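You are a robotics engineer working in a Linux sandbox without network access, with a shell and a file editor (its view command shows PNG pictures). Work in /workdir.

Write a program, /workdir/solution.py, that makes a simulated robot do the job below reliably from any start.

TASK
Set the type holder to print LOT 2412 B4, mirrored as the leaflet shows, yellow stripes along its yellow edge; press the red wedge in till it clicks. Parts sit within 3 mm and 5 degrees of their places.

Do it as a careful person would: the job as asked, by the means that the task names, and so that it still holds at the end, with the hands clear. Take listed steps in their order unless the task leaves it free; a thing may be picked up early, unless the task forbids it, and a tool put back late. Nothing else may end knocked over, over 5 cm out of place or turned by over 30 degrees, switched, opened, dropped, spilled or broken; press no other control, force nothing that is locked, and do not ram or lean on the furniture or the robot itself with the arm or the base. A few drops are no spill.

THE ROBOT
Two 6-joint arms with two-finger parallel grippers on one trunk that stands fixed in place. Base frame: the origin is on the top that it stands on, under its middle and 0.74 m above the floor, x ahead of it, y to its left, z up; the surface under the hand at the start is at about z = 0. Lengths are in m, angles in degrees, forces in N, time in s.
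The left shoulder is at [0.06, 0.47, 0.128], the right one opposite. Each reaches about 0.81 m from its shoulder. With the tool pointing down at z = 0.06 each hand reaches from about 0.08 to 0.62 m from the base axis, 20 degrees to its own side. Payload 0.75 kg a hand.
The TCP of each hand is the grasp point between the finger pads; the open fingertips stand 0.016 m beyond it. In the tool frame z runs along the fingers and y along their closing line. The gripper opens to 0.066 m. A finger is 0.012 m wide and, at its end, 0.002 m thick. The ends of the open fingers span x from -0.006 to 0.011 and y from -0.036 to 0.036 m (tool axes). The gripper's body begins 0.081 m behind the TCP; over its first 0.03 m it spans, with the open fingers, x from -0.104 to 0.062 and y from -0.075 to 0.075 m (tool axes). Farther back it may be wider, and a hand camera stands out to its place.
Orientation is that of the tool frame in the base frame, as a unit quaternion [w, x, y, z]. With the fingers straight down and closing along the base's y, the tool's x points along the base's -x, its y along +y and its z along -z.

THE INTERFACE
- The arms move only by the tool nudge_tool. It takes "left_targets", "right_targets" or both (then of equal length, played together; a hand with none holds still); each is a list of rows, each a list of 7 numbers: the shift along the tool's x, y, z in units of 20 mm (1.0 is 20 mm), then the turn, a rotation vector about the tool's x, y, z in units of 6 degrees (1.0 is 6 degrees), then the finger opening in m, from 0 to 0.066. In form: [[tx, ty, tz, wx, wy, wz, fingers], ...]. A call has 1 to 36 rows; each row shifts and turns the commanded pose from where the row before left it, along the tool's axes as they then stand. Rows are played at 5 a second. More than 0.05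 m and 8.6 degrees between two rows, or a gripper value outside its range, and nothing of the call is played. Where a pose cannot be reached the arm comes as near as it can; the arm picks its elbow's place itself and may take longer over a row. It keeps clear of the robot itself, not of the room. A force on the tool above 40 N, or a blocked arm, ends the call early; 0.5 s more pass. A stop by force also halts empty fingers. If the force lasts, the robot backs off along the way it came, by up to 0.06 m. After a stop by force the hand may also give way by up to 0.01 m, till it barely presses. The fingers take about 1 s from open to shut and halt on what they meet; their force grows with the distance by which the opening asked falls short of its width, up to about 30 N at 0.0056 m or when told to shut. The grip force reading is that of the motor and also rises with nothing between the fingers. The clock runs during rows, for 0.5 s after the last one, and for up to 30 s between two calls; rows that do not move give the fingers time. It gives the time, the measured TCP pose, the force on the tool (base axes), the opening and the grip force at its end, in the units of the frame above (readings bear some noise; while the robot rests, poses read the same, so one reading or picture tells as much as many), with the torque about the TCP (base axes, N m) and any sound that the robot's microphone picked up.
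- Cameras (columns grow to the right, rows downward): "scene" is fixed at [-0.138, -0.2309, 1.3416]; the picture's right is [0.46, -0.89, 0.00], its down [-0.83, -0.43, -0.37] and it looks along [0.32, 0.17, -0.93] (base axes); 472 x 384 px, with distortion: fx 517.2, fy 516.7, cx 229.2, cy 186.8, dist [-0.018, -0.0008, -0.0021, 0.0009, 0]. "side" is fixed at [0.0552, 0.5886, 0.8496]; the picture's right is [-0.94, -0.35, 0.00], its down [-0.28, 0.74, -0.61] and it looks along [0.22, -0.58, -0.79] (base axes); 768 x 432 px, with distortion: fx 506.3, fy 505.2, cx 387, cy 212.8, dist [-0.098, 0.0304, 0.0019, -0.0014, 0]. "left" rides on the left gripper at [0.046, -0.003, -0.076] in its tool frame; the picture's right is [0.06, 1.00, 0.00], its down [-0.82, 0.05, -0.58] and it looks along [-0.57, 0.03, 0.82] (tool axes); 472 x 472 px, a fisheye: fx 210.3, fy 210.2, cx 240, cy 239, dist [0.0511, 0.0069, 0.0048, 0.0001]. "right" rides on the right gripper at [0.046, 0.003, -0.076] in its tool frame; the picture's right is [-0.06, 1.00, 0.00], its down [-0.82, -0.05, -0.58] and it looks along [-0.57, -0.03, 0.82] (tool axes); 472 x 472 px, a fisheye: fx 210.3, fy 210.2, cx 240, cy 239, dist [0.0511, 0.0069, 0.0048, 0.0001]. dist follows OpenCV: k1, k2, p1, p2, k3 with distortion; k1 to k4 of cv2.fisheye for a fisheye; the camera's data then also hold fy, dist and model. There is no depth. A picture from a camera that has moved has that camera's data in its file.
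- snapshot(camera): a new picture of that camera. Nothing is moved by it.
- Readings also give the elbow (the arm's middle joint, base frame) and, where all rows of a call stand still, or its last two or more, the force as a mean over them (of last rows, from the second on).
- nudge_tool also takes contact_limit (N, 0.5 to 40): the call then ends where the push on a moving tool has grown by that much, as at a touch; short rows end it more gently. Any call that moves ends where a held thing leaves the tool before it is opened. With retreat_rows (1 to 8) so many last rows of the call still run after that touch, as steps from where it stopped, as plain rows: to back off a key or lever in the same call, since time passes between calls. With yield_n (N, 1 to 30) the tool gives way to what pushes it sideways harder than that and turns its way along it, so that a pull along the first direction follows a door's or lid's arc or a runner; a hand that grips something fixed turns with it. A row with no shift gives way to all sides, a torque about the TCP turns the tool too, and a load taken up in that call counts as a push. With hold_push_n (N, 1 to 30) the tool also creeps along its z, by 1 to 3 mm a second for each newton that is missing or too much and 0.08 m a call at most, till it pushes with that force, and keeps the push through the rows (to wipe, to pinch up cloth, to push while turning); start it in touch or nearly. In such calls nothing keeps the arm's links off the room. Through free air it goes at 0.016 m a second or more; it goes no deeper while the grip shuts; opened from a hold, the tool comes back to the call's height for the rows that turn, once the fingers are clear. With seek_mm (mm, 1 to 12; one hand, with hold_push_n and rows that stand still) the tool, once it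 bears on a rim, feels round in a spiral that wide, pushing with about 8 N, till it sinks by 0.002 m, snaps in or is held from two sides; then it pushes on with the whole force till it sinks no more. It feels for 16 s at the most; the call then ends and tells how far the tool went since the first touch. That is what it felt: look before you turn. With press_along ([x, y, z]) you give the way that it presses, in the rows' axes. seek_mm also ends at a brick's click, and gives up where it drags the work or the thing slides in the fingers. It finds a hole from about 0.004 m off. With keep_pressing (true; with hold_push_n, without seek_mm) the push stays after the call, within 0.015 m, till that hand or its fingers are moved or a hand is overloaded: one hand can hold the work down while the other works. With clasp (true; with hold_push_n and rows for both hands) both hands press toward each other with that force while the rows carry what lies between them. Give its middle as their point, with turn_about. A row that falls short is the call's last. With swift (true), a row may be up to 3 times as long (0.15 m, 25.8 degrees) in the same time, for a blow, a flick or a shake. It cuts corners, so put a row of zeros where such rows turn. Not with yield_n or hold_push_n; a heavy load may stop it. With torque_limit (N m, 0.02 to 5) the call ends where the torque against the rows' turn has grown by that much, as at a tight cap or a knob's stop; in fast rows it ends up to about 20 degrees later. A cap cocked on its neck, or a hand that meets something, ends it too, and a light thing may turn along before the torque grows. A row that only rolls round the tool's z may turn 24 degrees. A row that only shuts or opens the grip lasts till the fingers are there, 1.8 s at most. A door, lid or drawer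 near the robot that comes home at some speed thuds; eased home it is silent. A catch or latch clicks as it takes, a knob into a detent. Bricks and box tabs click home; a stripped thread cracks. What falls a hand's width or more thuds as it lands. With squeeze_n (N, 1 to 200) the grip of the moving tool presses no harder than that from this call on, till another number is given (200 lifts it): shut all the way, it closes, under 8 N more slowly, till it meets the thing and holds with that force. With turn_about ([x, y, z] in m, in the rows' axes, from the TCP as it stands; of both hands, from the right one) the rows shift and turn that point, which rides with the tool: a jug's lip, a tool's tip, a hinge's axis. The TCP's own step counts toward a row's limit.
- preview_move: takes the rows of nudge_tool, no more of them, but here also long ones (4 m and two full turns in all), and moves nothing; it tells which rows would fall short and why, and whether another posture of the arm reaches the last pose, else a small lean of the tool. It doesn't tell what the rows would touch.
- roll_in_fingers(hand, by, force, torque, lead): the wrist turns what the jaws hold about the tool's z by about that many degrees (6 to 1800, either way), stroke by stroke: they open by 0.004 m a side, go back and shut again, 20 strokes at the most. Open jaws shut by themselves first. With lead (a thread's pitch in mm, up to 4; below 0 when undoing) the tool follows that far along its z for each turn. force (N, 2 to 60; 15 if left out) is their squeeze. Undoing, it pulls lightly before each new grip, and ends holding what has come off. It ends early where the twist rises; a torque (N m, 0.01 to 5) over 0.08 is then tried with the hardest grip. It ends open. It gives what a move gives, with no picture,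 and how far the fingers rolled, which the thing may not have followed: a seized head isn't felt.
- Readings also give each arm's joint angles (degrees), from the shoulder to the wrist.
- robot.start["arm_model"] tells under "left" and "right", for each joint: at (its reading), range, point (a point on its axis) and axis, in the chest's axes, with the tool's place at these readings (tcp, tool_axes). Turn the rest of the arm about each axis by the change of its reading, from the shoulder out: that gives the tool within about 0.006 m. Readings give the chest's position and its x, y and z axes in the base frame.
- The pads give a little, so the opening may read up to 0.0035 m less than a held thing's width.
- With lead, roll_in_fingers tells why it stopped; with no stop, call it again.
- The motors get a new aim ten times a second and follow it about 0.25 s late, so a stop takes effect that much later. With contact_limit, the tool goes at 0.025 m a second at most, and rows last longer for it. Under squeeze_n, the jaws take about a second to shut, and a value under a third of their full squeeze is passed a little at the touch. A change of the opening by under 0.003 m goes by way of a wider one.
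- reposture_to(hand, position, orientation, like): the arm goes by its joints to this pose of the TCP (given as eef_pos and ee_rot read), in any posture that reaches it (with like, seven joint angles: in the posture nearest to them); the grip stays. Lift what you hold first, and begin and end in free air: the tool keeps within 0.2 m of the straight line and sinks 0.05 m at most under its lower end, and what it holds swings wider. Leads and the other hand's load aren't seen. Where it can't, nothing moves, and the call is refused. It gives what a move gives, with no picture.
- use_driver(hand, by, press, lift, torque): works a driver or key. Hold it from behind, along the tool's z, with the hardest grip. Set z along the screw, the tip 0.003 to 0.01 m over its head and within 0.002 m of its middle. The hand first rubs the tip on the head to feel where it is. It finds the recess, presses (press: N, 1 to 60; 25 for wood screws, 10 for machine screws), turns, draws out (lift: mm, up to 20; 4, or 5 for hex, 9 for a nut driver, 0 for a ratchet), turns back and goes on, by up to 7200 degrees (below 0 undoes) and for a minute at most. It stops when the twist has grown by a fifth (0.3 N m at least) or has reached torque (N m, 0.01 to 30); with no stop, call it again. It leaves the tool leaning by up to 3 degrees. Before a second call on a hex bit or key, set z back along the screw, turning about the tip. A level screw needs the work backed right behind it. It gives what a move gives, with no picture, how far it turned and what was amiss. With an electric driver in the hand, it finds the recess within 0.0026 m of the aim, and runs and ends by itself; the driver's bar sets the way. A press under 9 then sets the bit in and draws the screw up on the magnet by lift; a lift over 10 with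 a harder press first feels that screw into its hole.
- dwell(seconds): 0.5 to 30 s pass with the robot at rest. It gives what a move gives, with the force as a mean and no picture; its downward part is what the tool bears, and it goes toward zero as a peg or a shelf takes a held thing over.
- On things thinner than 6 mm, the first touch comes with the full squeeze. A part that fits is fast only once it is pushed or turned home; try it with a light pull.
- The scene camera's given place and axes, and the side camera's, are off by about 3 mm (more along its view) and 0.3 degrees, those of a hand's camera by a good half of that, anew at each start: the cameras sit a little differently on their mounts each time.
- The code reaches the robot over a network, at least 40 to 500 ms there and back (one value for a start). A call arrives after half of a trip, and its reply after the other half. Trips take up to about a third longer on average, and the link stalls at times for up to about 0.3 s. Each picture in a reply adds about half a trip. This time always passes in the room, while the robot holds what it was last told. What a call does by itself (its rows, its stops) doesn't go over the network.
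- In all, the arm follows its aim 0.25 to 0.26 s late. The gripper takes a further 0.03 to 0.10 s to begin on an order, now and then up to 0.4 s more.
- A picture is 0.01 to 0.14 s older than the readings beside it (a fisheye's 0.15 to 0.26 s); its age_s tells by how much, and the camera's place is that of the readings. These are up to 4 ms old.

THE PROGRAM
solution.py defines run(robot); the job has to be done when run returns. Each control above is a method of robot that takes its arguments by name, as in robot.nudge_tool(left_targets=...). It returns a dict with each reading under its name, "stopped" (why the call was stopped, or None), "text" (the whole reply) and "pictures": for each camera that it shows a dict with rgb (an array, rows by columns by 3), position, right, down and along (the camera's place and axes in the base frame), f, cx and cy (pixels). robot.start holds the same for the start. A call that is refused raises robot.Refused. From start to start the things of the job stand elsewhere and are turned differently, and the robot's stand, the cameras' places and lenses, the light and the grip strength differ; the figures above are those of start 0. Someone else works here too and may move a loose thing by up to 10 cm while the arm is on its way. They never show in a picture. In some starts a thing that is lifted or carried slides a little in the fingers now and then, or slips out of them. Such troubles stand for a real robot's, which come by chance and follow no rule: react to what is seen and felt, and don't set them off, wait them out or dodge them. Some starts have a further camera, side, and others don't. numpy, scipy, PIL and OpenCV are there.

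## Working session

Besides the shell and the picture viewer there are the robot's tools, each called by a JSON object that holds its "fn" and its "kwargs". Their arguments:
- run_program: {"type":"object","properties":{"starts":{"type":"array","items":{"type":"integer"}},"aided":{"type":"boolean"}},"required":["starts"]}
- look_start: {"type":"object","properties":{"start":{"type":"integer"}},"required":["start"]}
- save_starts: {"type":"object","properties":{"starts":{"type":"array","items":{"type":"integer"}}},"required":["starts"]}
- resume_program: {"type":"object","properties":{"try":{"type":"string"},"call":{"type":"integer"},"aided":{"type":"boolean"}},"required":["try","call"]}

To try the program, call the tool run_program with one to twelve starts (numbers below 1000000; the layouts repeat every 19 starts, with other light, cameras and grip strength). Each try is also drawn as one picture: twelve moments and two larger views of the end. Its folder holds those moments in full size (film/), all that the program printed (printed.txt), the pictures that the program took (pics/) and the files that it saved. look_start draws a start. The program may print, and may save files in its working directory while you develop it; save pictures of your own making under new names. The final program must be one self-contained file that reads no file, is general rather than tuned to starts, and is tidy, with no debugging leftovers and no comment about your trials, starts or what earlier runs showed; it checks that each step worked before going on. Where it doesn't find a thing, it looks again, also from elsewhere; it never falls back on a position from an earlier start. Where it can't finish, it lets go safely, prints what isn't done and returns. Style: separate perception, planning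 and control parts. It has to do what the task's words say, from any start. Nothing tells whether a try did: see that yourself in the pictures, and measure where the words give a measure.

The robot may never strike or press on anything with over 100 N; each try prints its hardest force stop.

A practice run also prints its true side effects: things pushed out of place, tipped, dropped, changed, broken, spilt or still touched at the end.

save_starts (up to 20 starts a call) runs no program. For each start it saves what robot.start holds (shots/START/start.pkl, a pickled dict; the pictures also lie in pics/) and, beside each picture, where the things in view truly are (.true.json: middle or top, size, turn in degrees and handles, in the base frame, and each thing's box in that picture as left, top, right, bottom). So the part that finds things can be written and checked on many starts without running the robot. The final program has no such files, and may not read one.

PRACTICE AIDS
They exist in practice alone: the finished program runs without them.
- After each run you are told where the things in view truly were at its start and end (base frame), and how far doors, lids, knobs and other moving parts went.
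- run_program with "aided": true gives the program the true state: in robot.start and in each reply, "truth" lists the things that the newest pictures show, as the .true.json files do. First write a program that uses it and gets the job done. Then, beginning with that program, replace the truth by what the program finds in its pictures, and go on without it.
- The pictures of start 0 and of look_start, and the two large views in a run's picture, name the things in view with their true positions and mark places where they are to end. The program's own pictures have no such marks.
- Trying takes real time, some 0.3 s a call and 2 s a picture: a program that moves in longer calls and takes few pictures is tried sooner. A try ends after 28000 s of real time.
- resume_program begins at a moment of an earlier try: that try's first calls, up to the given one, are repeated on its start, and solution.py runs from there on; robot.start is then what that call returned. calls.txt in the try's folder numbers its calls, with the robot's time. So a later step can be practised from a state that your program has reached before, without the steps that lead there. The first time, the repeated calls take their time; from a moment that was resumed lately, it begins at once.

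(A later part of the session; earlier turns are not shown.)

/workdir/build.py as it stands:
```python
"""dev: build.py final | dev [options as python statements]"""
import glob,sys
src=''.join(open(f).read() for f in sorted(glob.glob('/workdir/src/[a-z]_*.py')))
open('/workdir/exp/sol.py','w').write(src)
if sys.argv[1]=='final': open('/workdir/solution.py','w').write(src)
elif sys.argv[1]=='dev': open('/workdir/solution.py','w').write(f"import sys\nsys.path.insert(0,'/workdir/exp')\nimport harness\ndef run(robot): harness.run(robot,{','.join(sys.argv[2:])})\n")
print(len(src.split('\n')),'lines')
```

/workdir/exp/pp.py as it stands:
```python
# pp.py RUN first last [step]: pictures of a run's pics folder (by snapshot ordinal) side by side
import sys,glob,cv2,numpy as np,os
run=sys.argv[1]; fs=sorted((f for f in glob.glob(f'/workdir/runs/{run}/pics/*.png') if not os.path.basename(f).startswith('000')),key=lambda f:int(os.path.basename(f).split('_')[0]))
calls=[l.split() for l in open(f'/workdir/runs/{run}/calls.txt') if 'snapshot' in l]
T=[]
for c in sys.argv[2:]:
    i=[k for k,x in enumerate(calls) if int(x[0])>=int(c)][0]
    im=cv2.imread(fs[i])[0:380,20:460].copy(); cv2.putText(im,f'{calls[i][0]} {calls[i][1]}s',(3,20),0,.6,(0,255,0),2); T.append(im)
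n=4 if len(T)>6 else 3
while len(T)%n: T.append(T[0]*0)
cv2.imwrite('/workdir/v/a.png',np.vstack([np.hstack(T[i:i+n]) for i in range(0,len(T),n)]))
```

{"fn": "run_program", "kwargs": {"starts": [1007,1008,1009,1010,1011,1012,1013,1014,1015,1016,1017,1018], "aided": false}}

```text
start 1007: the program ran to its end; ended at 786 s after 393 calls; force stops 0; side effects: none; picture: runs/024_start1007/film.png
truly, at the start (base frame, m): type holder middle [0.285, -0.04, 0.011], turned -90.0 degrees; letter l type middle [0.034, -0.108, 0.011], turned 39.0 degrees; letter o type middle [0.032, 0.159, 0.011], turned 46.0 degrees; letter t type middle [0.493, 0.275, 0.011], turned -134.0 degrees; brass space middle [0.107, 0.139, 0.009], turned 82.0 degrees; figure two type middle [0.335, -0.19, 0.011], turned -111.0 degrees; figure four type middle [0.182, -0.097, 0.011], turned 58.0 degrees; figure one type middle [0.426, 0.372, 0.011], turned -110.0 degrees; figure two type middle [0.162, 0.0, 0.011], turned 155.0 degrees; brass space middle [0.445, 0.22, 0.009], turned 109.0 degrees; letter b type middle [0.143, 0.08, 0.011], turned -50.0 degrees; figure four type middle [0.378, 0.021, 0.011], turned 142.0 degrees; lock wedge middle [0.3, -0.325, 0.018], turned -104.0 degrees; figure seven type middle [0.293, 0.195, 0.016], turned -90.0 degrees; figure eight type middle [0.231, 0.155, 0.016], turned -90.0 degrees; type case middle [0.262, 0.215, 0.005], turned -90.0 degrees
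truly, at the end (base frame, m): type holder middle [0.285, -0.04, 0.011], turned -90.0 degrees; letter l type middle [0.247, -0.123, 0.025], turned -90.0 degrees; letter o type middle [0.247, -0.107, 0.025], turned -90.0 degrees; letter t type middle [0.247, -0.091, 0.025], turned -90.0 degrees; brass space middle [0.247, -0.004, 0.023], turned -90.0 degrees; figure two type middle [0.247, -0.017, 0.025], turned -90.0 degrees; figure four type middle [0.247, -0.049, 0.025], turned -90.0 degrees; figure one type middle [0.247, -0.033, 0.025], turned -90.0 degrees; figure two type middle [0.247, -0.065, 0.025], turned -90.0 degrees; brass space middle [0.247, -0.078, 0.023], turned 90.0 degrees; letter b type middle [0.247, 0.009, 0.025], turned -90.0 degrees; figure four type middle [0.247, 0.025, 0.025], turned -90.0 degrees; lock wedge middle [0.247, 0.043, 0.027], turned 90.0 degrees; figure five type middle [0.223, -0.357, 0.016], turned -85.0 degrees; type case middle [0.252, -0.335, 0.005], turned -85.0 degrees; figure three type middle [0.217, -0.277, 0.016], turned -85.0 degrees
Done: the row is set and the wedge has clicked.

start 1008: the program ran to its end; ended at 787 s after 455 calls; force stops 0; side effects: none; picture: runs/024_start1008/film.png
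truly, at the start (base frame, m): type holder middle [0.346, 0.077, 0.011], turned 98.0 degrees; letter l type middle [0.38, -0.178, 0.011], turned 156.0 degrees; letter o type middle [0.245, 0.494, 0.011], turned -166.0 degrees; letter t type middle [0.407, 0.384, 0.011], turned -139.0 degrees; brass space middle [0.208, 0.155, 0.009], turned -88.0 degrees; figure two type middle [0.128, -0.023, 0.011], turned -101.0 degrees; figure four type middle [0.338, -0.383, 0.011], turned 121.0 degrees; figure one type middle [0.05, 0.241, 0.011], turned 138.0 degrees; figure two type middle [0.011, -0.09, 0.011], turned -131.0 degrees; brass space middle [0.283, 0.244, 0.014], turned 70.0 degrees; letter b type middle [0.17, 0.047, 0.011], turned -13.0 degrees; figure four type middle [0.41, -0.07, 0.011], turned 73.0 degrees; lock wedge middle [0.046, -0.278, 0.013], turned 67.0 degrees; figure three type middle [0.231, -0.135, 0.016], turned -90.0 degrees; type case middle [0.262, -0.195, 0.005], turned -90.0 degrees; figure five type middle [0.231, -0.215, 0.016], turned -90.0 degrees
truly, at the end (base frame, m): type holder middle [0.346, 0.077, 0.011], turned 98.0 degrees; letter l type middle [0.371, 0.164, 0.025], turned 98.0 degrees; letter o type middle [0.373, 0.148, 0.025], turned 98.0 degrees; letter t type middle [0.376, 0.133, 0.025], turned 98.0 degrees; brass space middle [0.377, 0.12, 0.023], turned -82.0 degrees; figure two type middle [0.379, 0.107, 0.025], turned 98.0 degrees; figure four type middle [0.382, 0.091, 0.025], turned 98.0 degrees; figure one type middle [0.384, 0.075, 0.025], turned 98.0 degrees; figure two type middle [0.387, 0.059, 0.025], turned 98.0 degrees; brass space middle [0.388, 0.047, 0.023], turned -82.0 degrees; letter b type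 middle [0.391, 0.034, 0.025], turned 98.0 degrees; figure four type middle [0.393, 0.018, 0.025], turned 98.0 degrees; lock wedge middle [0.395, 0.001, 0.027], turned -82.0 degrees; type case middle [0.273, 0.309, 0.005], turned -93.0 degrees; figure seven type middle [0.303, 0.287, 0.016], turned -93.0 degrees; figure eight type middle [0.239, 0.25, 0.016], turned -93.0 degrees
Trying again: the piece has left the fingers
Done: the row is set and the wedge has clicked.

start 1009: the program ran to its end; ended at 841 s after 478 calls; force stops 0; side effects: none; picture: runs/024_start1009/film.png
truly, at the start (base frame, m): type holder middle [0.256, -0.063, 0.011], turned -6.0 degrees; letter l type middle [0.257, -0.172, 0.011], turned 68.0 degrees; letter o type middle [0.175, 0.205, 0.011], turned -5.0 degrees; letter t type middle [0.112, -0.035, 0.011], turned -82.0 degrees; brass space middle [0.109, 0.29, 0.009], turned -169.0 degrees; figure two type middle [0.305, -0.47, 0.011], turned -93.0 degrees; figure four type middle [0.324, -0.266, 0.016], turned 161.0 degrees; figure one type middle [0.315, 0.049, 0.011], turned 148.0 degrees; figure two type middle [0.429, -0.299, 0.011], turned -108.0 degrees; brass space middle [0.202, 0.119, 0.009], turned -129.0 degrees; letter b type middle [0.477, 0.233, 0.011], turned -34.0 degrees; figure four type middle [0.079, -0.228, 0.011], turned -75.0 degrees; lock wedge middle [0.419, -0.159, 0.013], turned -68.0 degrees; figure three type middle [0.276, -0.274, 0.016], turned -94.0 degrees; type case middle [0.302, -0.336, 0.005], turned -94.0 degrees; figure five type middle [0.27, -0.354, 0.016], turned -94.0 degrees
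truly, at the end (base frame, m): type holder middle [0.256, -0.063, 0.011], turned -6.0 degrees; letter l type middle [0.334, -0.109, 0.025], turned -6.0 degrees; letter o type middle [0.318, -0.107, 0.025], turned -6.0 degrees; letter t type middle [0.302, -0.106, 0.025], turned -6.0 degrees; brass space middle [0.289, -0.104, 0.023], turned 174.0 degrees; figure two type middle [0.277, -0.103, 0.025], turned -6.0 degrees; figure four type middle [0.186, -0.092, 0.025], turned -6.0 degrees; figure one type middle [0.245, -0.099, 0.025], turned -6.0 degrees; figure two type middle [0.229, -0.097, 0.025], turned -6.0 degrees; brass space middle [0.216, -0.096, 0.023], turned 174.0 degrees; letter b type middle [0.202, -0.094, 0.025], turned -6.0 degrees; figure four type middle [0.261, -0.101, 0.025], turned -6.0 degrees; lock wedge middle [0.17, -0.091, 0.027], turned -6.0 degrees; figure five type middle [0.27, -0.354, 0.016], turned -94.0 degrees; type case middle [0.302, -0.336, 0.005], turned -94.0 degrees; figure three type middle [0.276, -0.274, 0.016], turned -94.0 degrees
Done: the row is set and the wedge has clicked.

start 1010: the program ran to its end; ended at 890 s after 520 calls; force stops 0; side effects: none; picture: runs/024_start1010/film.png
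truly, at the start (base frame, m): type holder middle [0.377, 0.019, 0.011], turned 90.0 degrees; letter l type middle [0.172, -0.05, 0.011], turned 171.0 degrees; letter o type middle [0.275, 0.051, 0.011], turned 99.0 degrees; letter t type middle [0.481, 0.269, 0.011], turned 137.0 degrees; brass space middle [0.441, 0.375, 0.009], turned -110.0 degrees; figure two type middle [0.48, -0.091, 0.011], turned 113.0 degrees; figure four type middle [0.433, -0.359, 0.011], turned 87.0 degrees; figure one type middle [0.377, 0.451, 0.011], turned 43.0 degrees; figure two type middle [0.299, -0.442, 0.011], turned 115.0 degrees; brass space middle [0.218, 0.084, 0.009], turned 176.0 degrees; letter b type middle [0.107, 0.302, 0.011], turned -66.0 degrees; figure four type middle [0.169, -0.124, 0.011], turned 37.0 degrees; lock wedge middle [0.433, -0.313, 0.013], turned 179.0 degrees; figure eight type middle [0.281, 0.205, 0.016], turned -90.0 degrees; figure three type middle [0.281, -0.185, 0.016], turned -90.0 degrees; figure seven type middle [0.343, 0.245, 0.016], turned -90.0 degrees
truly, at the end (base frame, m): type holder middle [0.377, 0.019, 0.011], turned 90.0 degrees; letter l type middle [0.414, 0.102, 0.025], turned 90.0 degrees; letter o type middle [0.414, 0.086, 0.025], turned 90.0 degrees; letter t type middle [0.414, 0.07, 0.025], turned 90.0 degrees; brass space middle [0.415, -0.017, 0.023], turned -90.0 degrees; figure two type middle [0.414, 0.044, 0.025], turned 90.0 degrees; figure four type middle [0.415, -0.046, 0.025], turned 90.0 degrees; figure one type middle [0.415, 0.012, 0.025], turned 90.0 degrees; figure two type middle [0.415, -0.004, 0.025], turned 90.0 degrees; brass space middle [0.414, 0.057, 0.023], turned -90.0 degrees; letter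 b type middle [0.415, -0.03, 0.025], turned 90.0 degrees; figure four type middle [0.415, 0.028, 0.025], turned 90.0 degrees; lock wedge middle [0.415, -0.063, 0.027], turned -89.0 degrees; figure five type middle [0.281, -0.265, 0.016], turned -90.0 degrees; type case middle [0.312, 0.265, 0.005], turned -90.0 degrees; figure seven type middle [0.343, 0.245, 0.016], turned -90.0 degrees
Trying again: the piece has left the fingers
Done: the row is set and the wedge has clicked.

start 1011: the program ran to its end; ended at 899 s after 435 calls; force stops 0; side effects: none; picture: runs/024_start1011/film.png
truly, at the start (base frame, m): type holder middle [0.327, 0.011, 0.011], turned -90.0 degrees; letter l type middle [0.317, -0.417, 0.011], turned 166.0 degrees; letter o type middle [0.433, 0.298, 0.011], turned 148.0 degrees; letter t type middle [0.215, 0.114, 0.011], turned -115.0 degrees; brass space middle [0.143, 0.004, 0.009], turned -85.0 degrees; figure two type middle [0.187, 0.041, 0.011], turned -84.0 degrees; figure four type middle [0.415, -0.125, 0.011], turned -144.0 degrees; figure one type middle [0.221, 0.408, 0.011], turned 30.0 degrees; figure two type middle [0.44, -0.335, 0.011], turned 78.0 degrees; brass space middle [0.418, 0.148, 0.009], turned 94.0 degrees; letter b type middle [0.431, 0.071, 0.011], turned -78.0 degrees; figure four type middle [0.463, -0.197, 0.011], turned 162.0 degrees; lock wedge middle [0.198, -0.353, 0.013], turned -152.0 degrees; figure three type middle [0.281, -0.185, 0.016], turned -90.0 degrees; figure eight type middle [0.281, 0.205, 0.016], turned -90.0 degrees; figure five type middle [0.281, -0.265, 0.016], turned -90.0 degrees
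truly, at the end (base frame, m): type holder middle [0.27, -0.027, 0.011], turned -91.0 degrees; letter l type middle [0.231, -0.109, 0.025], turned -91.0 degrees; letter o type middle [0.232, -0.093, 0.025], turned -91.0 degrees; letter t type middle [0.232, -0.077, 0.025], turned -91.0 degrees; brass space middle [0.232, -0.064, 0.023], turned 89.0 degrees; figure two type middle [0.233, -0.004, 0.025], turned -91.0 degrees; figure four type middle [0.234, 0.038, 0.025], turned -91.0 degrees; figure one type middle [0.233, -0.02, 0.025], turned -91.0 degrees; figure two type middle [0.233, -0.051, 0.025], turned -91.0 degrees; brass space middle [0.234, 0.009, 0.023], turned -91.0 degrees; letter b type middle [0.234, 0.022, 0.025], turned -91.0 degrees; figure four type middle [0.233, -0.036, 0.025], turned -91.0 degrees; lock wedge middle [0.234, 0.056, 0.027], turned -91.0 degrees; figure five type middle [0.281, -0.265, 0.016], turned -90.0 degrees; type case middle [0.312, 0.265, 0.005], turned -90.0 degrees; figure seven type middle [0.343, 0.245, 0.016], turned -90.0 degrees
Trying again: the fingers do not get round the piece
Done: the row is set and the wedge has clicked.

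start 1012: the program ran to its end; ended at 875 s after 531 calls; force stops 0; side effects: none; picture: runs/024_start1012/film.png
truly, at the start (base frame, m): type holder middle [0.33, 0.008, 0.011], turned -177.0 degrees; letter l type middle [0.087, -0.114, 0.011], turned -138.0 degrees; letter o type middle [0.305, 0.104, 0.011], turned 82.0 degrees; letter t type middle [0.201, 0.315, 0.008], turned 38.0 degrees; brass space middle [0.107, 0.212, 0.009], turned 60.0 degrees; figure two type middle [0.397, -0.277, 0.016], turned 179.0 degrees; figure four type middle [0.386, -0.437, 0.011], turned 166.0 degrees; figure one type middle [0.447, 0.223, 0.011], turned -39.0 degrees; figure two type middle [0.323, -0.358, 0.011], turned -133.0 degrees; brass space middle [0.196, 0.105, 0.009], turned 21.0 degrees; letter b type middle [0.134, 0.06, 0.011], turned 12.0 degrees; figure four type middle [0.401, -0.361, 0.011], turned 145.0 degrees; lock wedge middle [0.134, -0.306, 0.013], turned -175.0 degrees; figure five type middle [0.327, -0.224, 0.016], turned -93.0 degrees; type case middle [0.359, -0.205, 0.005], turned -93.0 degrees; figure three type middle [0.331, -0.144, 0.016], turned -93.0 degrees
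truly, at the end (base frame, m): type holder middle [0.33, 0.008, 0.011], turned -177.0 degrees; letter l type middle [0.245, 0.041, 0.025], turned -177.0 degrees; letter o type middle [0.261, 0.042, 0.025], turned -177.0 degrees; letter t type middle [0.277, 0.042, 0.025], turned -177.0 degrees; brass space middle [0.29, 0.043, 0.023], turned -177.0 degrees; figure two type middle [0.351, 0.046, 0.025], turned -177.0 degrees; figure four type middle [0.393, 0.048, 0.025], turned -177.0 degrees; figure one type middle [0.335, 0.045, 0.025], turned -177.0 degrees; figure two type middle [0.303, 0.044, 0.025], turned -177.0 degrees; brass space middle [0.364, 0.046, 0.023], turned -177.0 degrees; letter b type middle [0.377, 0.047, 0.025], turned -177.0 degrees; figure four type middle [0.319, 0.044, 0.025], turned -177.0 degrees; lock wedge middle [0.41, 0.049, 0.027], turned 3.0 degrees; type case middle [0.312, 0.265, 0.005], turned -90.0 degrees; figure seven type middle [0.343, 0.245, 0.016], turned -90.0 degrees; figure five type middle [0.327, -0.224, 0.016], turned -93.0 degrees
Trying again: the piece does not go into the holder
Trying again: the piece has left the fingers
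Done: the row is set and the wedge has clicked.

start 1013: the program ran to its end; ended at 780 s after 518 calls; force stops 0; side effects: none; picture: runs/024_start1013/film.png
truly, at the start (base frame, m): type holder middle [0.318, -0.057, 0.011], turned -103.0 degrees; letter l type middle [0.194, -0.411, 0.011], turned -23.0 degrees; letter o type middle [0.137, 0.027, 0.011], turned 103.0 degrees; letter t type middle [0.401, 0.359, 0.011], turned 114.0 degrees; brass space middle [0.418, 0.315, 0.009], turned -144.0 degrees; figure two type middle [0.136, -0.05, 0.011], turned 37.0 degrees; figure four type middle [0.183, -0.094, 0.011], turned -158.0 degrees; figure one type middle [0.118, 0.325, 0.011], turned -174.0 degrees; figure two type middle [0.369, -0.209, 0.011], turned -161.0 degrees; brass space middle [0.121, 0.117, 0.009], turned 140.0 degrees; letter b type middle [0.412, 0.13, 0.011], turned -72.0 degrees; figure four type middle [0.159, -0.324, 0.011], turned -176.0 degrees; lock wedge middle [0.278, -0.373, 0.018], turned -47.0 degrees; figure three type middle [0.231, -0.235, 0.016], turned -90.0 degrees; figure seven type middle [0.293, 0.195, 0.016], turned -90.0 degrees; figure eight type middle [0.231, 0.155, 0.016], turned -90.0 degrees
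truly, at the end (base frame, m): type holder middle [0.319, -0.057, 0.011], turned -103.0 degrees; letter l type middle [0.263, -0.129, 0.025], turned -103.0 degrees; letter o type middle [0.267, -0.113, 0.025], turned -103.0 degrees; letter t type middle [0.27, -0.098, 0.025], turned -103.0 degrees; brass space middle [0.291, -0.013, 0.023], turned 77.0 degrees; figure two type middle [0.276, -0.072, 0.025], turned -103.0 degrees; figure four type middle [0.28, -0.057, 0.025], turned -103.0 degrees; figure one type middle [0.284, -0.041, 0.025], turned -103.0 degrees; figure two type middle [0.288, -0.026, 0.025], turned -103.0 degrees; brass space middle [0.274, -0.085, 0.023], turned -103.0 degrees; letter b type middle [0.294, 0.0, 0.025], turned -103.0 degrees; figure four type middle [0.297, 0.015, 0.025], turned -104.0 degrees; lock wedge middle [0.301, 0.032, 0.027], turned 76.0 degrees; figure five type middle [0.231, -0.315, 0.016], turned -90.0 degrees; type case middle [0.262, -0.295, 0.005], turned -90.0 degrees; desk calendar middle [0.597, -0.48, 0.065], turned -105.0 degrees
Trying again: the right arm did not get there (out of reach)
Done: the row is set and the wedge has clicked.

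start 1014: the program ran to its end; ended at 844 s after 453 calls; force stops 0; side effects: none; picture: runs/024_start1014/film.png
truly, at the start (base frame, m): type holder middle [0.335, -0.022, 0.011], turned -93.0 degrees; letter l type middle [0.279, -0.328, 0.016], turned 99.0 degrees; letter o type middle [0.192, 0.214, 0.011], turned 130.0 degrees; letter t type middle [0.301, 0.421, 0.011], turned -121.0 degrees; brass space middle [0.205, -0.038, 0.009], turned -146.0 degrees; figure two type middle [0.399, -0.273, 0.008], turned -7.0 degrees; figure four type middle [0.191, -0.425, 0.011], turned 121.0 degrees; figure one type middle [0.159, 0.115, 0.011], turned -67.0 degrees; figure two type middle [0.541, -0.298, 0.011], turned -74.0 degrees; brass space middle [0.462, 0.329, 0.009], turned 92.0 degrees; letter b type middle [0.132, 0.311, 0.011], turned -62.0 degrees; figure four type middle [0.446, 0.028, 0.011], turned -142.0 degrees; lock wedge middle [0.43, -0.109, 0.013], turned 170.0 degrees; figure eight type middle [0.281, 0.205, 0.016], turned -90.0 degrees; figure three type middle [0.262, -0.193, 0.016], turned -86.0 degrees; figure seven type middle [0.343, 0.245, 0.016], turned -90.0 degrees
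truly, at the end (base frame, m): type holder middle [0.335, -0.022, 0.011], turned -93.0 degrees; letter l type middle [0.293, -0.103, 0.025], turned -93.0 degrees; letter o type middle [0.294, -0.087, 0.025], turned -93.0 degrees; letter t type middle [0.295, -0.071, 0.025], turned -93.0 degrees; brass space middle [0.295, -0.058, 0.023], turned 87.0 degrees; figure two type middle [0.298, 0.003, 0.025], turned -93.0 degrees; figure four type middle [0.297, -0.029, 0.025], turned -93.0 degrees; figure one type middle [0.297, -0.013, 0.025], turned -93.0 degrees; figure two type middle [0.296, -0.045, 0.025], turned -93.0 degrees; brass space middle [0.299, 0.016, 0.023], turned -93.0 degrees; letter b type middle [0.299, 0.029, 0.025], turned -93.0 degrees; figure four type middle [0.3, 0.045, 0.025], turned -93.0 degrees; lock wedge middle [0.301, 0.063, 0.027], turned -93.0 degrees; figure five type middle [0.267, -0.273, 0.016], turned -86.0 degrees; type case middle [0.312, 0.265, 0.005], turned -90.0 degrees; figure seven type middle [0.343, 0.245, 0.016], turned -90.0 degrees
Done: the row is set and the wedge has clicked.

start 1015: the program ran to its end; ended at 2309 s after 1306 calls; force stops 0; side effects: none; picture: runs/024_start1015/film.png
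truly, at the start (base frame, m): type holder middle [0.335, -0.09, 0.011], turned -90.0 degrees; letter l type middle [0.459, -0.462, 0.011], turned -160.0 degrees; letter o type middle [0.164, 0.31, 0.011], turned 61.0 degrees; letter t type middle [0.428, 0.044, 0.011], turned -116.0 degrees; brass space middle [0.239, -0.027, 0.009], turned -69.0 degrees; figure two type middle [0.168, -0.006, 0.011], turned 45.0 degrees; figure four type middle [0.203, -0.1, 0.011], turned -5.0 degrees; figure one type middle [0.529, 0.193, 0.011], turned 38.0 degrees; figure two type middle [0.135, -0.28, 0.011], turned 54.0 degrees; brass space middle [0.147, 0.057, 0.009], turned -16.0 degrees; letter b type middle [0.134, 0.144, 0.011], turned 98.0 degrees; figure four type middle [0.432, -0.086, 0.011], turned -44.0 degrees; lock wedge middle [0.206, -0.161, 0.013], turned -134.0 degrees; figure eight type middle [0.281, 0.105, 0.016], turned -90.0 degrees; figure seven type middle [0.343, 0.145, 0.016], turned -90.0 degrees; type case middle [0.312, 0.165, 0.005], turned -90.0 degrees
truly, at the end (base frame, m): type holder middle [0.335, -0.09, 0.011], turned -90.0 degrees; letter l type middle [0.297, -0.173, 0.025], turned -90.0 degrees; letter o type middle [0.297, -0.157, 0.025], turned -90.0 degrees; letter t type middle [0.297, -0.141, 0.025], turned -90.0 degrees; brass space middle [0.297, -0.054, 0.023], turned -90.0 degrees; figure two type middle [0.297, -0.115, 0.025], turned -90.0 degrees; figure four type middle [0.297, -0.025, 0.025], turned -90.0 degrees; figure one type middle [0.297, -0.083, 0.025], turned -90.0 degrees; figure two type middle [0.297, -0.067, 0.025], turned -90.0 degrees; brass space middle [0.297, -0.128, 0.023], turned 90.0 degrees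; letter b type middle [0.297, -0.041, 0.025], turned -90.0 degrees; figure four type middle [0.297, -0.099, 0.025], turned -90.0 degrees; lock wedge middle [0.297, -0.007, 0.027], turned 90.0 degrees; figure five type middle [0.281, -0.365, 0.016], turned -90.0 degrees; type case middle [0.312, -0.345, 0.005], turned -90.0 degrees; figure three type middle [0.281, -0.285, 0.016], turned -90.0 degrees
Trying again: the piece does not go into the holder
Trying again: the place for the piece is not free
Trying again: the holder is not to be found
Trying again: the holder is not to be found
Trying again: the piece does not go into the holder
Done: the row is set and the wedge has clicked.

start 1016: the program ran to its end; ended at 919 s after 554 calls; force stops 0; side effects: none; picture: runs/024_start1016/film.png
truly, at the start (base frame, m): type holder middle [0.194, -0.021, 0.011], turned -152.0 degrees; letter l type middle [0.391, -0.104, 0.011], turned -104.0 degrees; letter o type middle [0.289, 0.218, 0.016], turned -54.0 degrees; letter t type middle [0.237, 0.41, 0.011], turned -156.0 degrees; brass space middle [0.12, 0.264, 0.009], turned -81.0 degrees; figure two type middle [0.395, 0.012, 0.011], turned -134.0 degrees; figure four type middle [0.194, -0.168, 0.011], turned -47.0 degrees; figure one type middle [0.232, 0.307, 0.011], turned 172.0 degrees; figure two type middle [0.31, -0.48, 0.011], turned 143.0 degrees; brass space middle [0.19, 0.232, 0.009], turned -15.0 degrees; letter b type middle [0.393, 0.341, 0.011], turned 32.0 degrees; figure four type middle [0.116, -0.334, 0.011], turned 120.0 degrees; lock wedge middle [0.351, -0.353, 0.013], turned 23.0 degrees; leaflet middle [0.553, -0.146, 0.133], turned -86.0 degrees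; figure eight type middle [0.31, 0.147, 0.016], turned -90.0 degrees; figure seven type middle [0.372, 0.187, 0.016], turned -90.0 degrees
truly, at the end (base frame, m): type holder middle [0.194, -0.021, 0.011], turned -152.0 degrees; letter l type middle [0.103, -0.026, 0.025], turned -152.0 degrees; letter o type middle [0.117, -0.019, 0.025], turned -152.0 degrees; letter t type middle [0.131, -0.012, 0.025], turned -152.0 degrees; brass space middle [0.143, -0.006, 0.023], turned 28.0 degrees; figure two type middle [0.197, 0.023, 0.025], turned -152.0 degrees; figure four type middle [0.168, 0.008, 0.025], turned -152.0 degrees; figure one type middle [0.183, 0.015, 0.025], turned -152.0 degrees; figure two type middle [0.154, 0.001, 0.025], turned -152.0 degrees; brass space middle [0.208, 0.029, 0.023], turned 28.0 degrees; letter b type middle [0.22, 0.035, 0.025], turned -152.0 degrees; figure four type middle [0.234, 0.042, 0.025], turned -152.0 degrees; lock wedge middle [0.249, 0.051, 0.027], turned 28.0 degrees; figure five type middle [0.231, -0.315, 0.016], turned -90.0 degrees; type case middle [0.262, -0.295, 0.005], turned -90.0 degrees; desk calendar middle [0.597, -0.48, 0.065], turned -105.0 degrees
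Trying again: the fingers do not get round the piece
Trying again: the fingers do not get round the piece
Done: the row is set and the wedge has clicked.

start 1017: the program ran to its end; ended at 727 s after 395 calls; force stops 0; side effects: none; picture: runs/024_start1017/film.png
truly, at the start (base frame, m): type holder middle [0.264, -0.003, 0.011], turned -7.0 degrees; letter l type middle [0.449, 0.098, 0.011], turned 75.0 degrees; letter o type middle [0.172, 0.229, 0.011], turned -113.0 degrees; letter t type middle [0.069, 0.312, 0.011], turned -74.0 degrees; brass space middle [0.527, 0.197, 0.009], turned -35.0 degrees; figure two type middle [0.455, -0.001, 0.011], turned -174.0 degrees; figure four type middle [0.412, -0.376, 0.011], turned 104.0 degrees; figure one type middle [0.37, 0.293, 0.016], turned -19.0 degrees; figure two type middle [0.412, -0.071, 0.011], turned -53.0 degrees; brass space middle [0.195, 0.29, 0.009], turned -16.0 degrees; letter b type middle [0.278, 0.113, 0.011], turned 6.0 degrees; figure four type middle [0.394, 0.103, 0.011], turned -60.0 degrees; lock wedge middle [0.427, -0.17, 0.013], turned -177.0 degrees; figure eight type middle [0.282, 0.215, 0.016], turned -90.0 degrees; figure three type middle [0.281, -0.185, 0.016], turned -90.0 degrees; figure seven type middle [0.345, 0.255, 0.016], turned -90.0 degrees
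truly, at the end (base frame, m): type holder middle [0.264, -0.003, 0.011], turned -7.0 degrees; letter l type middle [0.341, -0.051, 0.025], turned -7.0 degrees; letter o type middle [0.326, -0.049, 0.025], turned -7.0 degrees; letter t type middle [0.31, -0.047, 0.025], turned -7.0 degrees; brass space middle [0.223, -0.036, 0.023], turned -7.0 degrees; figure two type middle [0.236, -0.037, 0.025], turned -7.0 degrees; figure four type middle [0.268, -0.041, 0.025], turned -7.0 degrees; figure one type middle [0.252, -0.039, 0.025], turned -7.0 degrees; figure two type middle [0.284, -0.044, 0.025], turned -7.0 degrees; brass space middle [0.297, -0.045, 0.023], turned 173.0 degrees; letter b type middle [0.211, -0.034, 0.025], turned -7.0 degrees; figure four type middle [0.195, -0.032, 0.025], turned -7.0 degrees; lock wedge middle [0.177, -0.03, 0.027], turned 173.0 degrees; type case middle [0.314, 0.275, 0.005], turned -90.0 degrees; figure five type middle [0.281, -0.265, 0.016], turned -90.0 degrees; figure seven type middle [0.345, 0.255, 0.016], turned -90.0 degrees
Done: the row is set and the wedge has clicked.

start 1018: the program ran to its end; ended at 805 s after 432 calls; force stops 0; side effects: none; picture: runs/024_start1018/film.png
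truly, at the start (base frame, m): type holder middle [0.334, 0.06, 0.011], turned -90.0 degrees; letter l type middle [0.392, -0.077, 0.011], turned 94.0 degrees; letter o type middle [0.234, -0.016, 0.011], turned 36.0 degrees; letter t type middle [0.407, 0.265, 0.011], turned -174.0 degrees; brass space middle [0.125, 0.118, 0.009], turned -105.0 degrees; figure two type middle [0.28, -0.337, 0.011], turned 112.0 degrees; figure four type middle [0.422, -0.161, 0.011], turned -67.0 degrees; figure one type middle [0.272, 0.297, 0.016], turned -23.0 degrees; figure two type middle [0.128, -0.077, 0.011], turned 157.0 degrees; brass space middle [0.252, 0.451, 0.009], turned -155.0 degrees; letter b type middle [0.17, 0.149, 0.011], turned 146.0 degrees; figure four type middle [0.19, 0.022, 0.011], turned 17.0 degrees; lock wedge middle [0.357, -0.386, 0.013], turned 163.0 degrees; figure three type middle [0.281, -0.135, 0.016], turned -90.0 degrees; figure seven type middle [0.343, 0.295, 0.016], turned -90.0 degrees; figure eight type middle [0.281, 0.255, 0.016], turned -90.0 degrees
truly, at the end (base frame, m): type holder middle [0.334, 0.06, 0.011], turned -90.0 degrees; letter l type middle [0.297, -0.023, 0.025], turned -90.0 degrees; letter o type middle [0.297, -0.007, 0.025], turned -90.0 degrees; letter t type middle [0.297, 0.009, 0.025], turned -90.0 degrees; brass space middle [0.297, 0.022, 0.023], turned -90.0 degrees; figure two type middle [0.297, 0.083, 0.025], turned -90.0 degrees; figure four type middle [0.297, 0.125, 0.025], turned -90.0 degrees; figure one type middle [0.297, 0.067, 0.025], turned -90.0 degrees; figure two type middle [0.297, 0.035, 0.025], turned -90.0 degrees; brass space middle [0.297, 0.096, 0.023], turned -90.0 degrees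; letter b type middle [0.297, 0.109, 0.025], turned -90.0 degrees; figure four type middle [0.297, 0.051, 0.025], turned -90.0 degrees; lock wedge middle [0.297, 0.143, 0.027], turned -90.0 degrees; type case middle [0.312, 0.315, 0.005], turned -90.0 degrees; figure seven type middle [0.343, 0.295, 0.016], turned -90.0 degrees; figure eight type middle [0.281, 0.255, 0.016], turned -90.0 degrees
Trying again: the fingers do not get round the piece
Trying again: the fingers do not get round the piece
Done: the row is set and the wedge has clicked.
```

```bash
cd /workdir
ls runs/024_start1015/pics | wc -l; grep -c snapshot runs/024_start1015/calls.txt; grep snapshot runs/024_start1015/calls.txt | awk '{printf "%s ",$1}' | cut -c1-1400; echo; python3 - <<'EOF'
import cv2,numpy as np
a=cv2.imread('/workdir/runs/024_start1015/film.png')[:600]; b=cv2.imread('/workdir/runs/024_start1011/film.png')[:600]
cv2.imwrite('/workdir/v/b.png',np.vstack([a,b]))
EOF
```

```text
446
219
3 5 7 9 11 13 15 17 19 21 23 25 27 29 32 34 36 38 40 42 44 46 48 50 53 57 61 63 65 67 69 71 73 75 77 79 81 83 89 90 92 95 99 103 105 107 109 115 118 119 121 125 129 133 135 137 141 147 152 183 188 193 201 205 209 213 217 223 228 231 235 239 243 249 253 256 260 264 268 271 273 275 277 283 285 286 289 291 295 299 303 307 310 312 316 321 327 330 332 338 342 346 348 350 352 354 356 358 360 362 368 371 372 374 378 382 386 390 397 401 404 408 412 416 421 426 434 438 443 449 452 454 459 463 470 473 475 480 487 539 598 601 603 605 613 617 620 698 711 773 777 781 788 791 838 842 845 849 857 860 942 946 950 956 959 1006 1010 1014 1021 1023 1090 1095 1100 1106 1109 1113 1117 1123 1127 1131 1135 1139 1144 1150 1153 1157 1161 1165 1171 1176 1179 1183 1185 1189 1193 1197 1201 1205 1211 1217 1221 1225 1229 1233 1238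 1243 1251 1256 1261 1265 1270 1274 1276 1279 1283 1287 1292 1301 1304 
```

View /workdir/v/b.png

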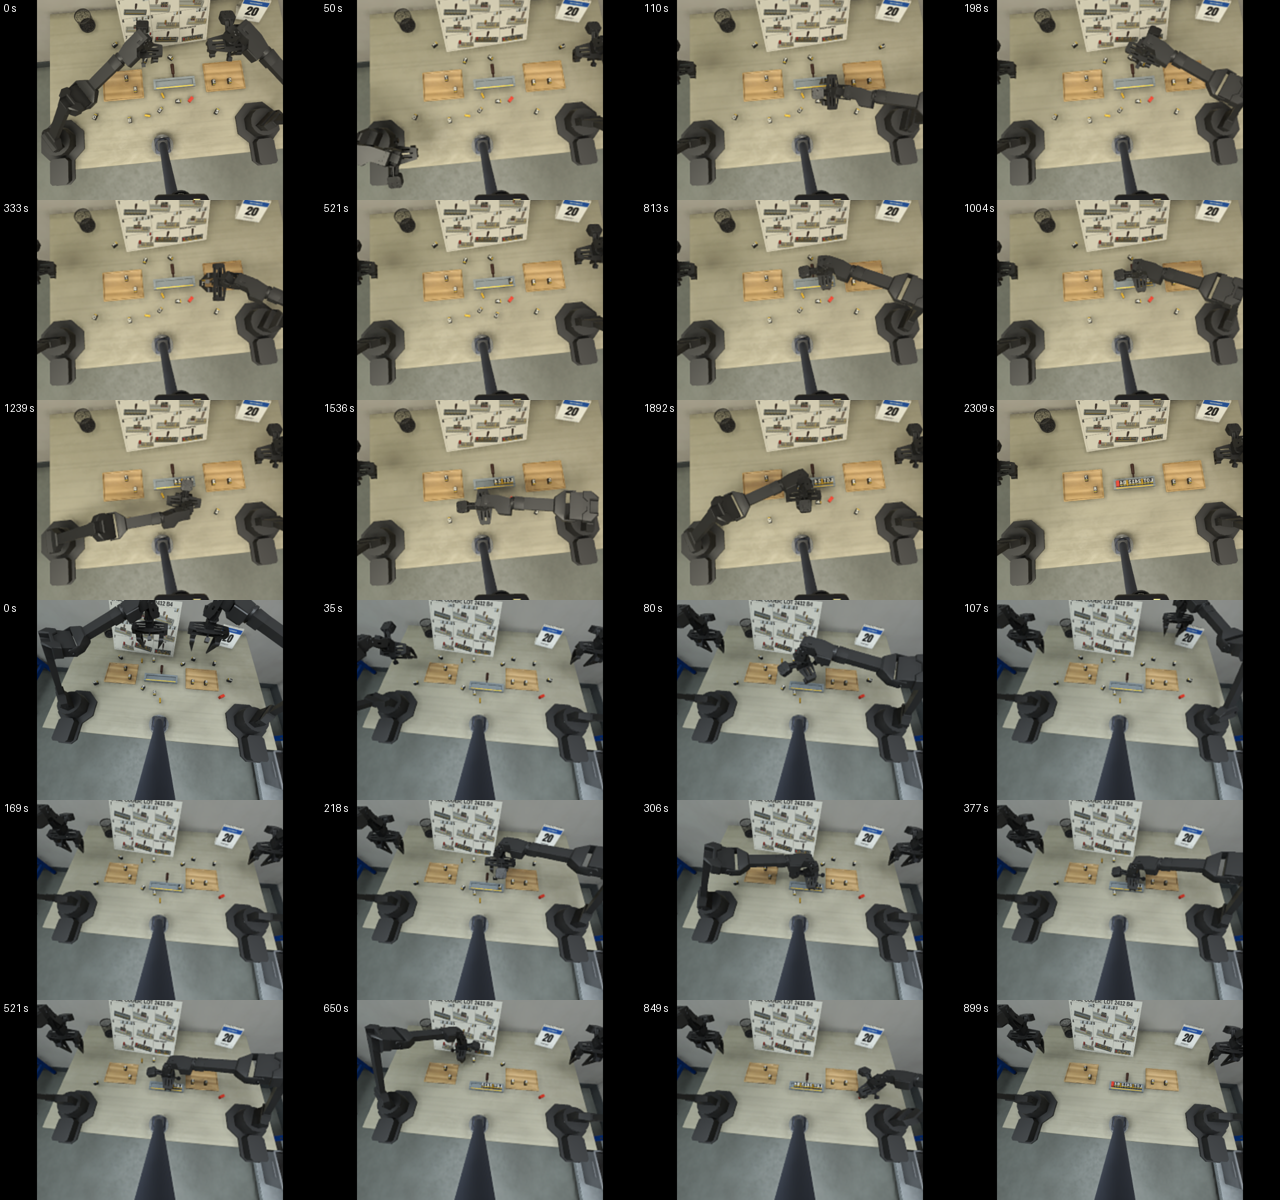

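```bash
cd /workdir; python3 exp/pp.py 024_start1015 63 89 271 273 275 342 346 350
```

```text
(no output)
```

View /workdir/v/a.png

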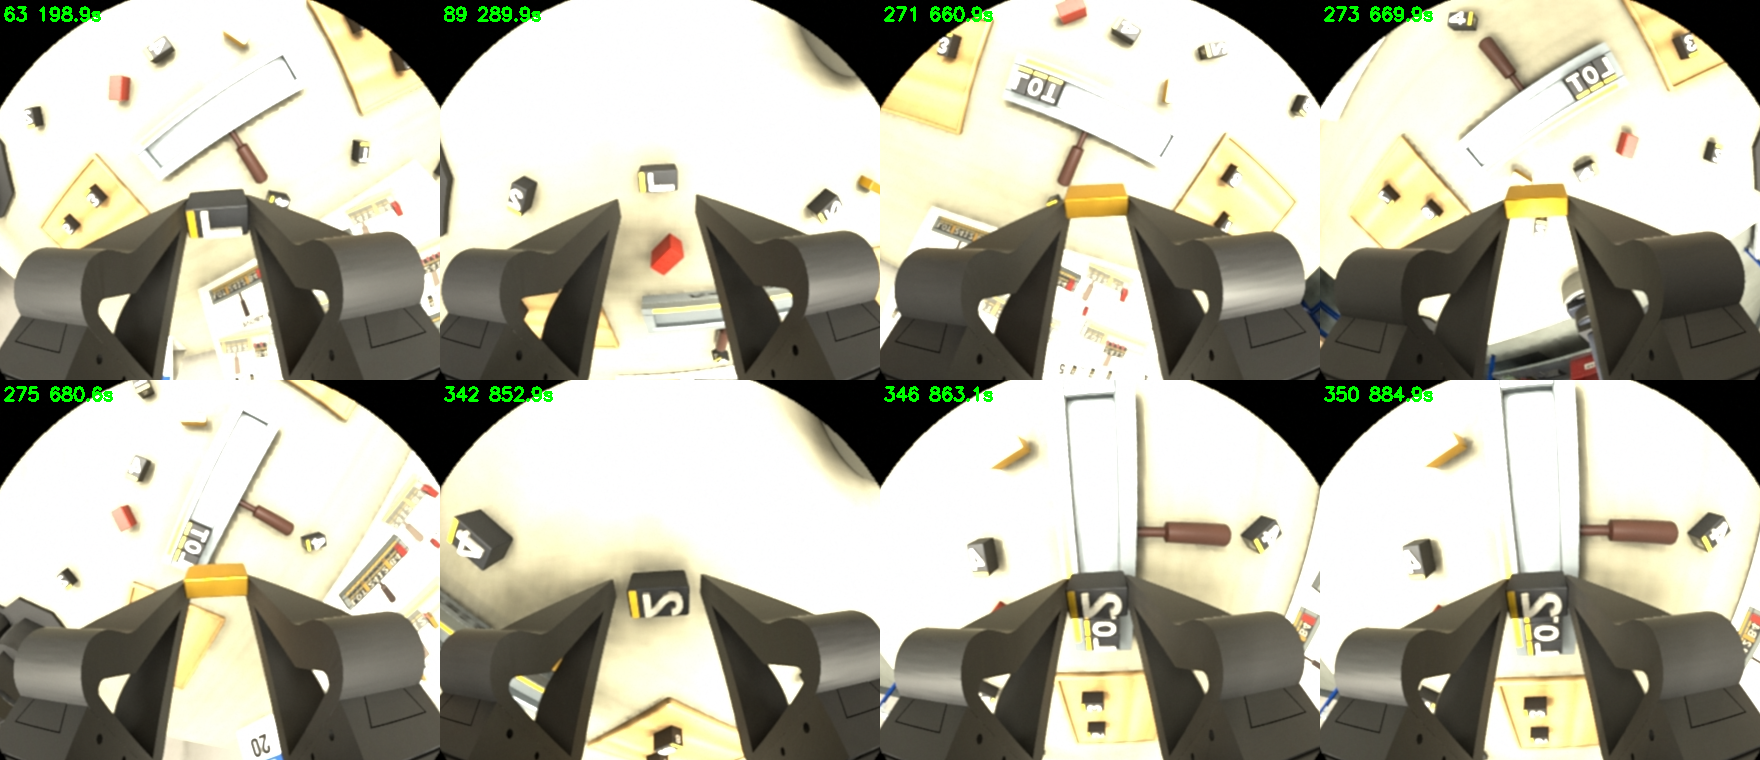

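```bash
cd /workdir; cat > exp/sat.py <<'EOF'
# sat.py GLOB: share of burnt-out pixels in the start pictures of the hand cameras
import sys,glob,cv2,numpy as np
out=[]
for d in glob.glob(sys.argv[1]):
    r=[]
    for h in 'left','right':
        im=cv2.imread(f'{d}/pics/000_{h}.png')
        if im is None: break
        c=im[30:190,110:370]; r+=[(c.min(-1)>=250).mean(),np.median(c.mean(-1))]
    if len(r)==4: out.append((max(r[0],r[2]),d.split('/')[-1],np.round(r,2).tolist()))
out.sort(reverse=True); print(len(out))
for o in out[:int(sys.argv[2])]: print(o[1],o[2])
print('darkest',sorted((min(o[2][1],o[2][3]),o[1]) for o in out)[:6])
EOF
python3 exp/sat.py 'runs/0[12]*' 8;  python3 exp/sat.py 'shots/*' 6
```

```text
87
024_start1015 [0.0, 176.67, 0.53, 253.67]
021_start83 [0.0, 201.33, 0.08, 226.33]
017_start54 [0.04, 235.0, 0.08, 226.33]
017_start38 [0.0, 180.67, 0.05, 202.33]
011_start3 [0.04, 232.0, 0.0, 219.0]
010_start3 [0.04, 232.0, 0.0, 219.0]
020_start61 [0.0, 212.33, 0.04, 243.0]
024_start1016 [0.0, 198.0, 0.04, 220.0]
darkest [(136.67, '020_start66'), (141.33, '024_start1008'), (142.67, '022_start95'), (146.33, '021_start93'), (149.0, '014_start20'), (149.0, '024_start1017')]
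19
14 [0.28, 240.33, 0.0, 214.0]
3 [0.04, 232.0, 0.0, 219.0]
2 [0.0, 183.0, 0.04, 219.0]
17 [0.0, 153.0, 0.04, 192.0]
16 [0.0, 171.33, 0.04, 189.67]
15 [0.0, 213.0, 0.0, 205.33]
darkest [(140.67, '11'), (153.0, '17'), (154.33, '0'), (156.0, '1'), (160.0, '6'), (164.67, '4')][ WARN:0@1.089] global loadsave.cpp:275 findDecoder imread_('runs/016_start37/pics/000_left.png'): can't open/read file: check file path/integrity
```

{"fn": "save_starts", "kwargs": {"starts": [2000,2001,2002,2003,2004,2005,2006,2007,2008,2009,2010,2011,2012,2013,2014,2015,2016,2017,2018,2019]}}

```text
shots/2000: start.pkl, pics/000_scene.true.json, pics/000_right.true.json, pics/000_left.true.json, pics/000_side.true.json
shots/2001: start.pkl, pics/000_scene.true.json, pics/000_right.true.json, pics/000_left.true.json, pics/000_side.true.json
shots/2002: start.pkl, pics/000_scene.true.json, pics/000_right.true.json, pics/000_left.true.json, pics/000_side.true.json
shots/2003: start.pkl, pics/000_scene.true.json, pics/000_right.true.json, pics/000_left.true.json, pics/000_side.true.json
shots/2004: start.pkl, pics/000_scene.true.json, pics/000_right.true.json, pics/000_left.true.json, pics/000_side.true.json
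shots/2005: start.pkl, pics/000_scene.true.json, pics/000_right.true.json, pics/000_left.true.json, pics/000_side.true.json
shots/2006: start.pkl, pics/000_scene.true.json, pics/000_right.true.json, pics/000_left.true.json, pics/000_side.true.json
shots/2007: start.pkl, pics/000_scene.true.json, pics/000_right.true.json, pics/000_left.true.json, pics/000_side.true.json
shots/2008: start.pkl, pics/000_scene.true.json, pics/000_right.true.json, pics/000_left.true.json, pics/000_side.true.json
shots/2009: start.pkl, pics/000_scene.true.json, pics/000_right.true.json, pics/000_left.true.json, pics/000_side.true.json
shots/2010: start.pkl, pics/000_scene.true.json, pics/000_right.true.json, pics/000_left.true.json, pics/000_side.true.json
shots/2011: start.pkl, pics/000_scene.true.json, pics/000_right.true.json, pics/000_left.true.json, pics/000_side.true.json
shots/2012: start.pkl, pics/000_scene.true.json, pics/000_right.true.json, pics/000_left.true.json, pics/000_side.true.json
shots/2013: start.pkl, pics/000_scene.true.json, pics/000_right.true.json, pics/000_left.true.json, pics/000_side.true.json
shots/2014: start.pkl, pics/000_scene.true.json, pics/000_right.true.json, pics/000_left.true.json, pics/000_side.true.json
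shots/2015: start.pkl, pics/000_scene.true.json, pics/000_right.true.json, pics/000_left.true.json, pics/000_side.true.json
shots/2016: start.pkl, pics/000_scene.true.json, pics/000_right.true.json, pics/000_left.true.json, pics/000_side.true.json
shots/2017: start.pkl, pics/000_scene.true.json, pics/000_right.true.json, pics/000_left.true.json, pics/000_side.true.json
shots/2018: start.pkl, pics/000_scene.true.json, pics/000_right.true.json, pics/000_left.true.json, pics/000_side.true.json
shots/2019: start.pkl, pics/000_scene.true.json, pics/000_right.true.json, pics/000_left.true.json, pics/000_side.true.json
```

```bash
cd /workdir; python3 exp/sat.py 'shots/*' 6
```

```text
39
14 [0.28, 240.33, 0.0, 214.0]
3 [0.04, 232.0, 0.0, 219.0]
2 [0.0, 183.0, 0.04, 219.0]
17 [0.0, 153.0, 0.04, 192.0]
16 [0.0, 171.33, 0.04, 189.67]
2015 [0.01, 229.33, 0.0, 225.33]
darkest [(131.67, '2013'), (140.67, '11'), (146.67, '2014'), (151.67, '2011'), (153.0, '17'), (154.33, '0')]
```

```bash
cd /workdir; python3 build.py dev maxset=8 maxpics=140
```

```text
2380 lines
```

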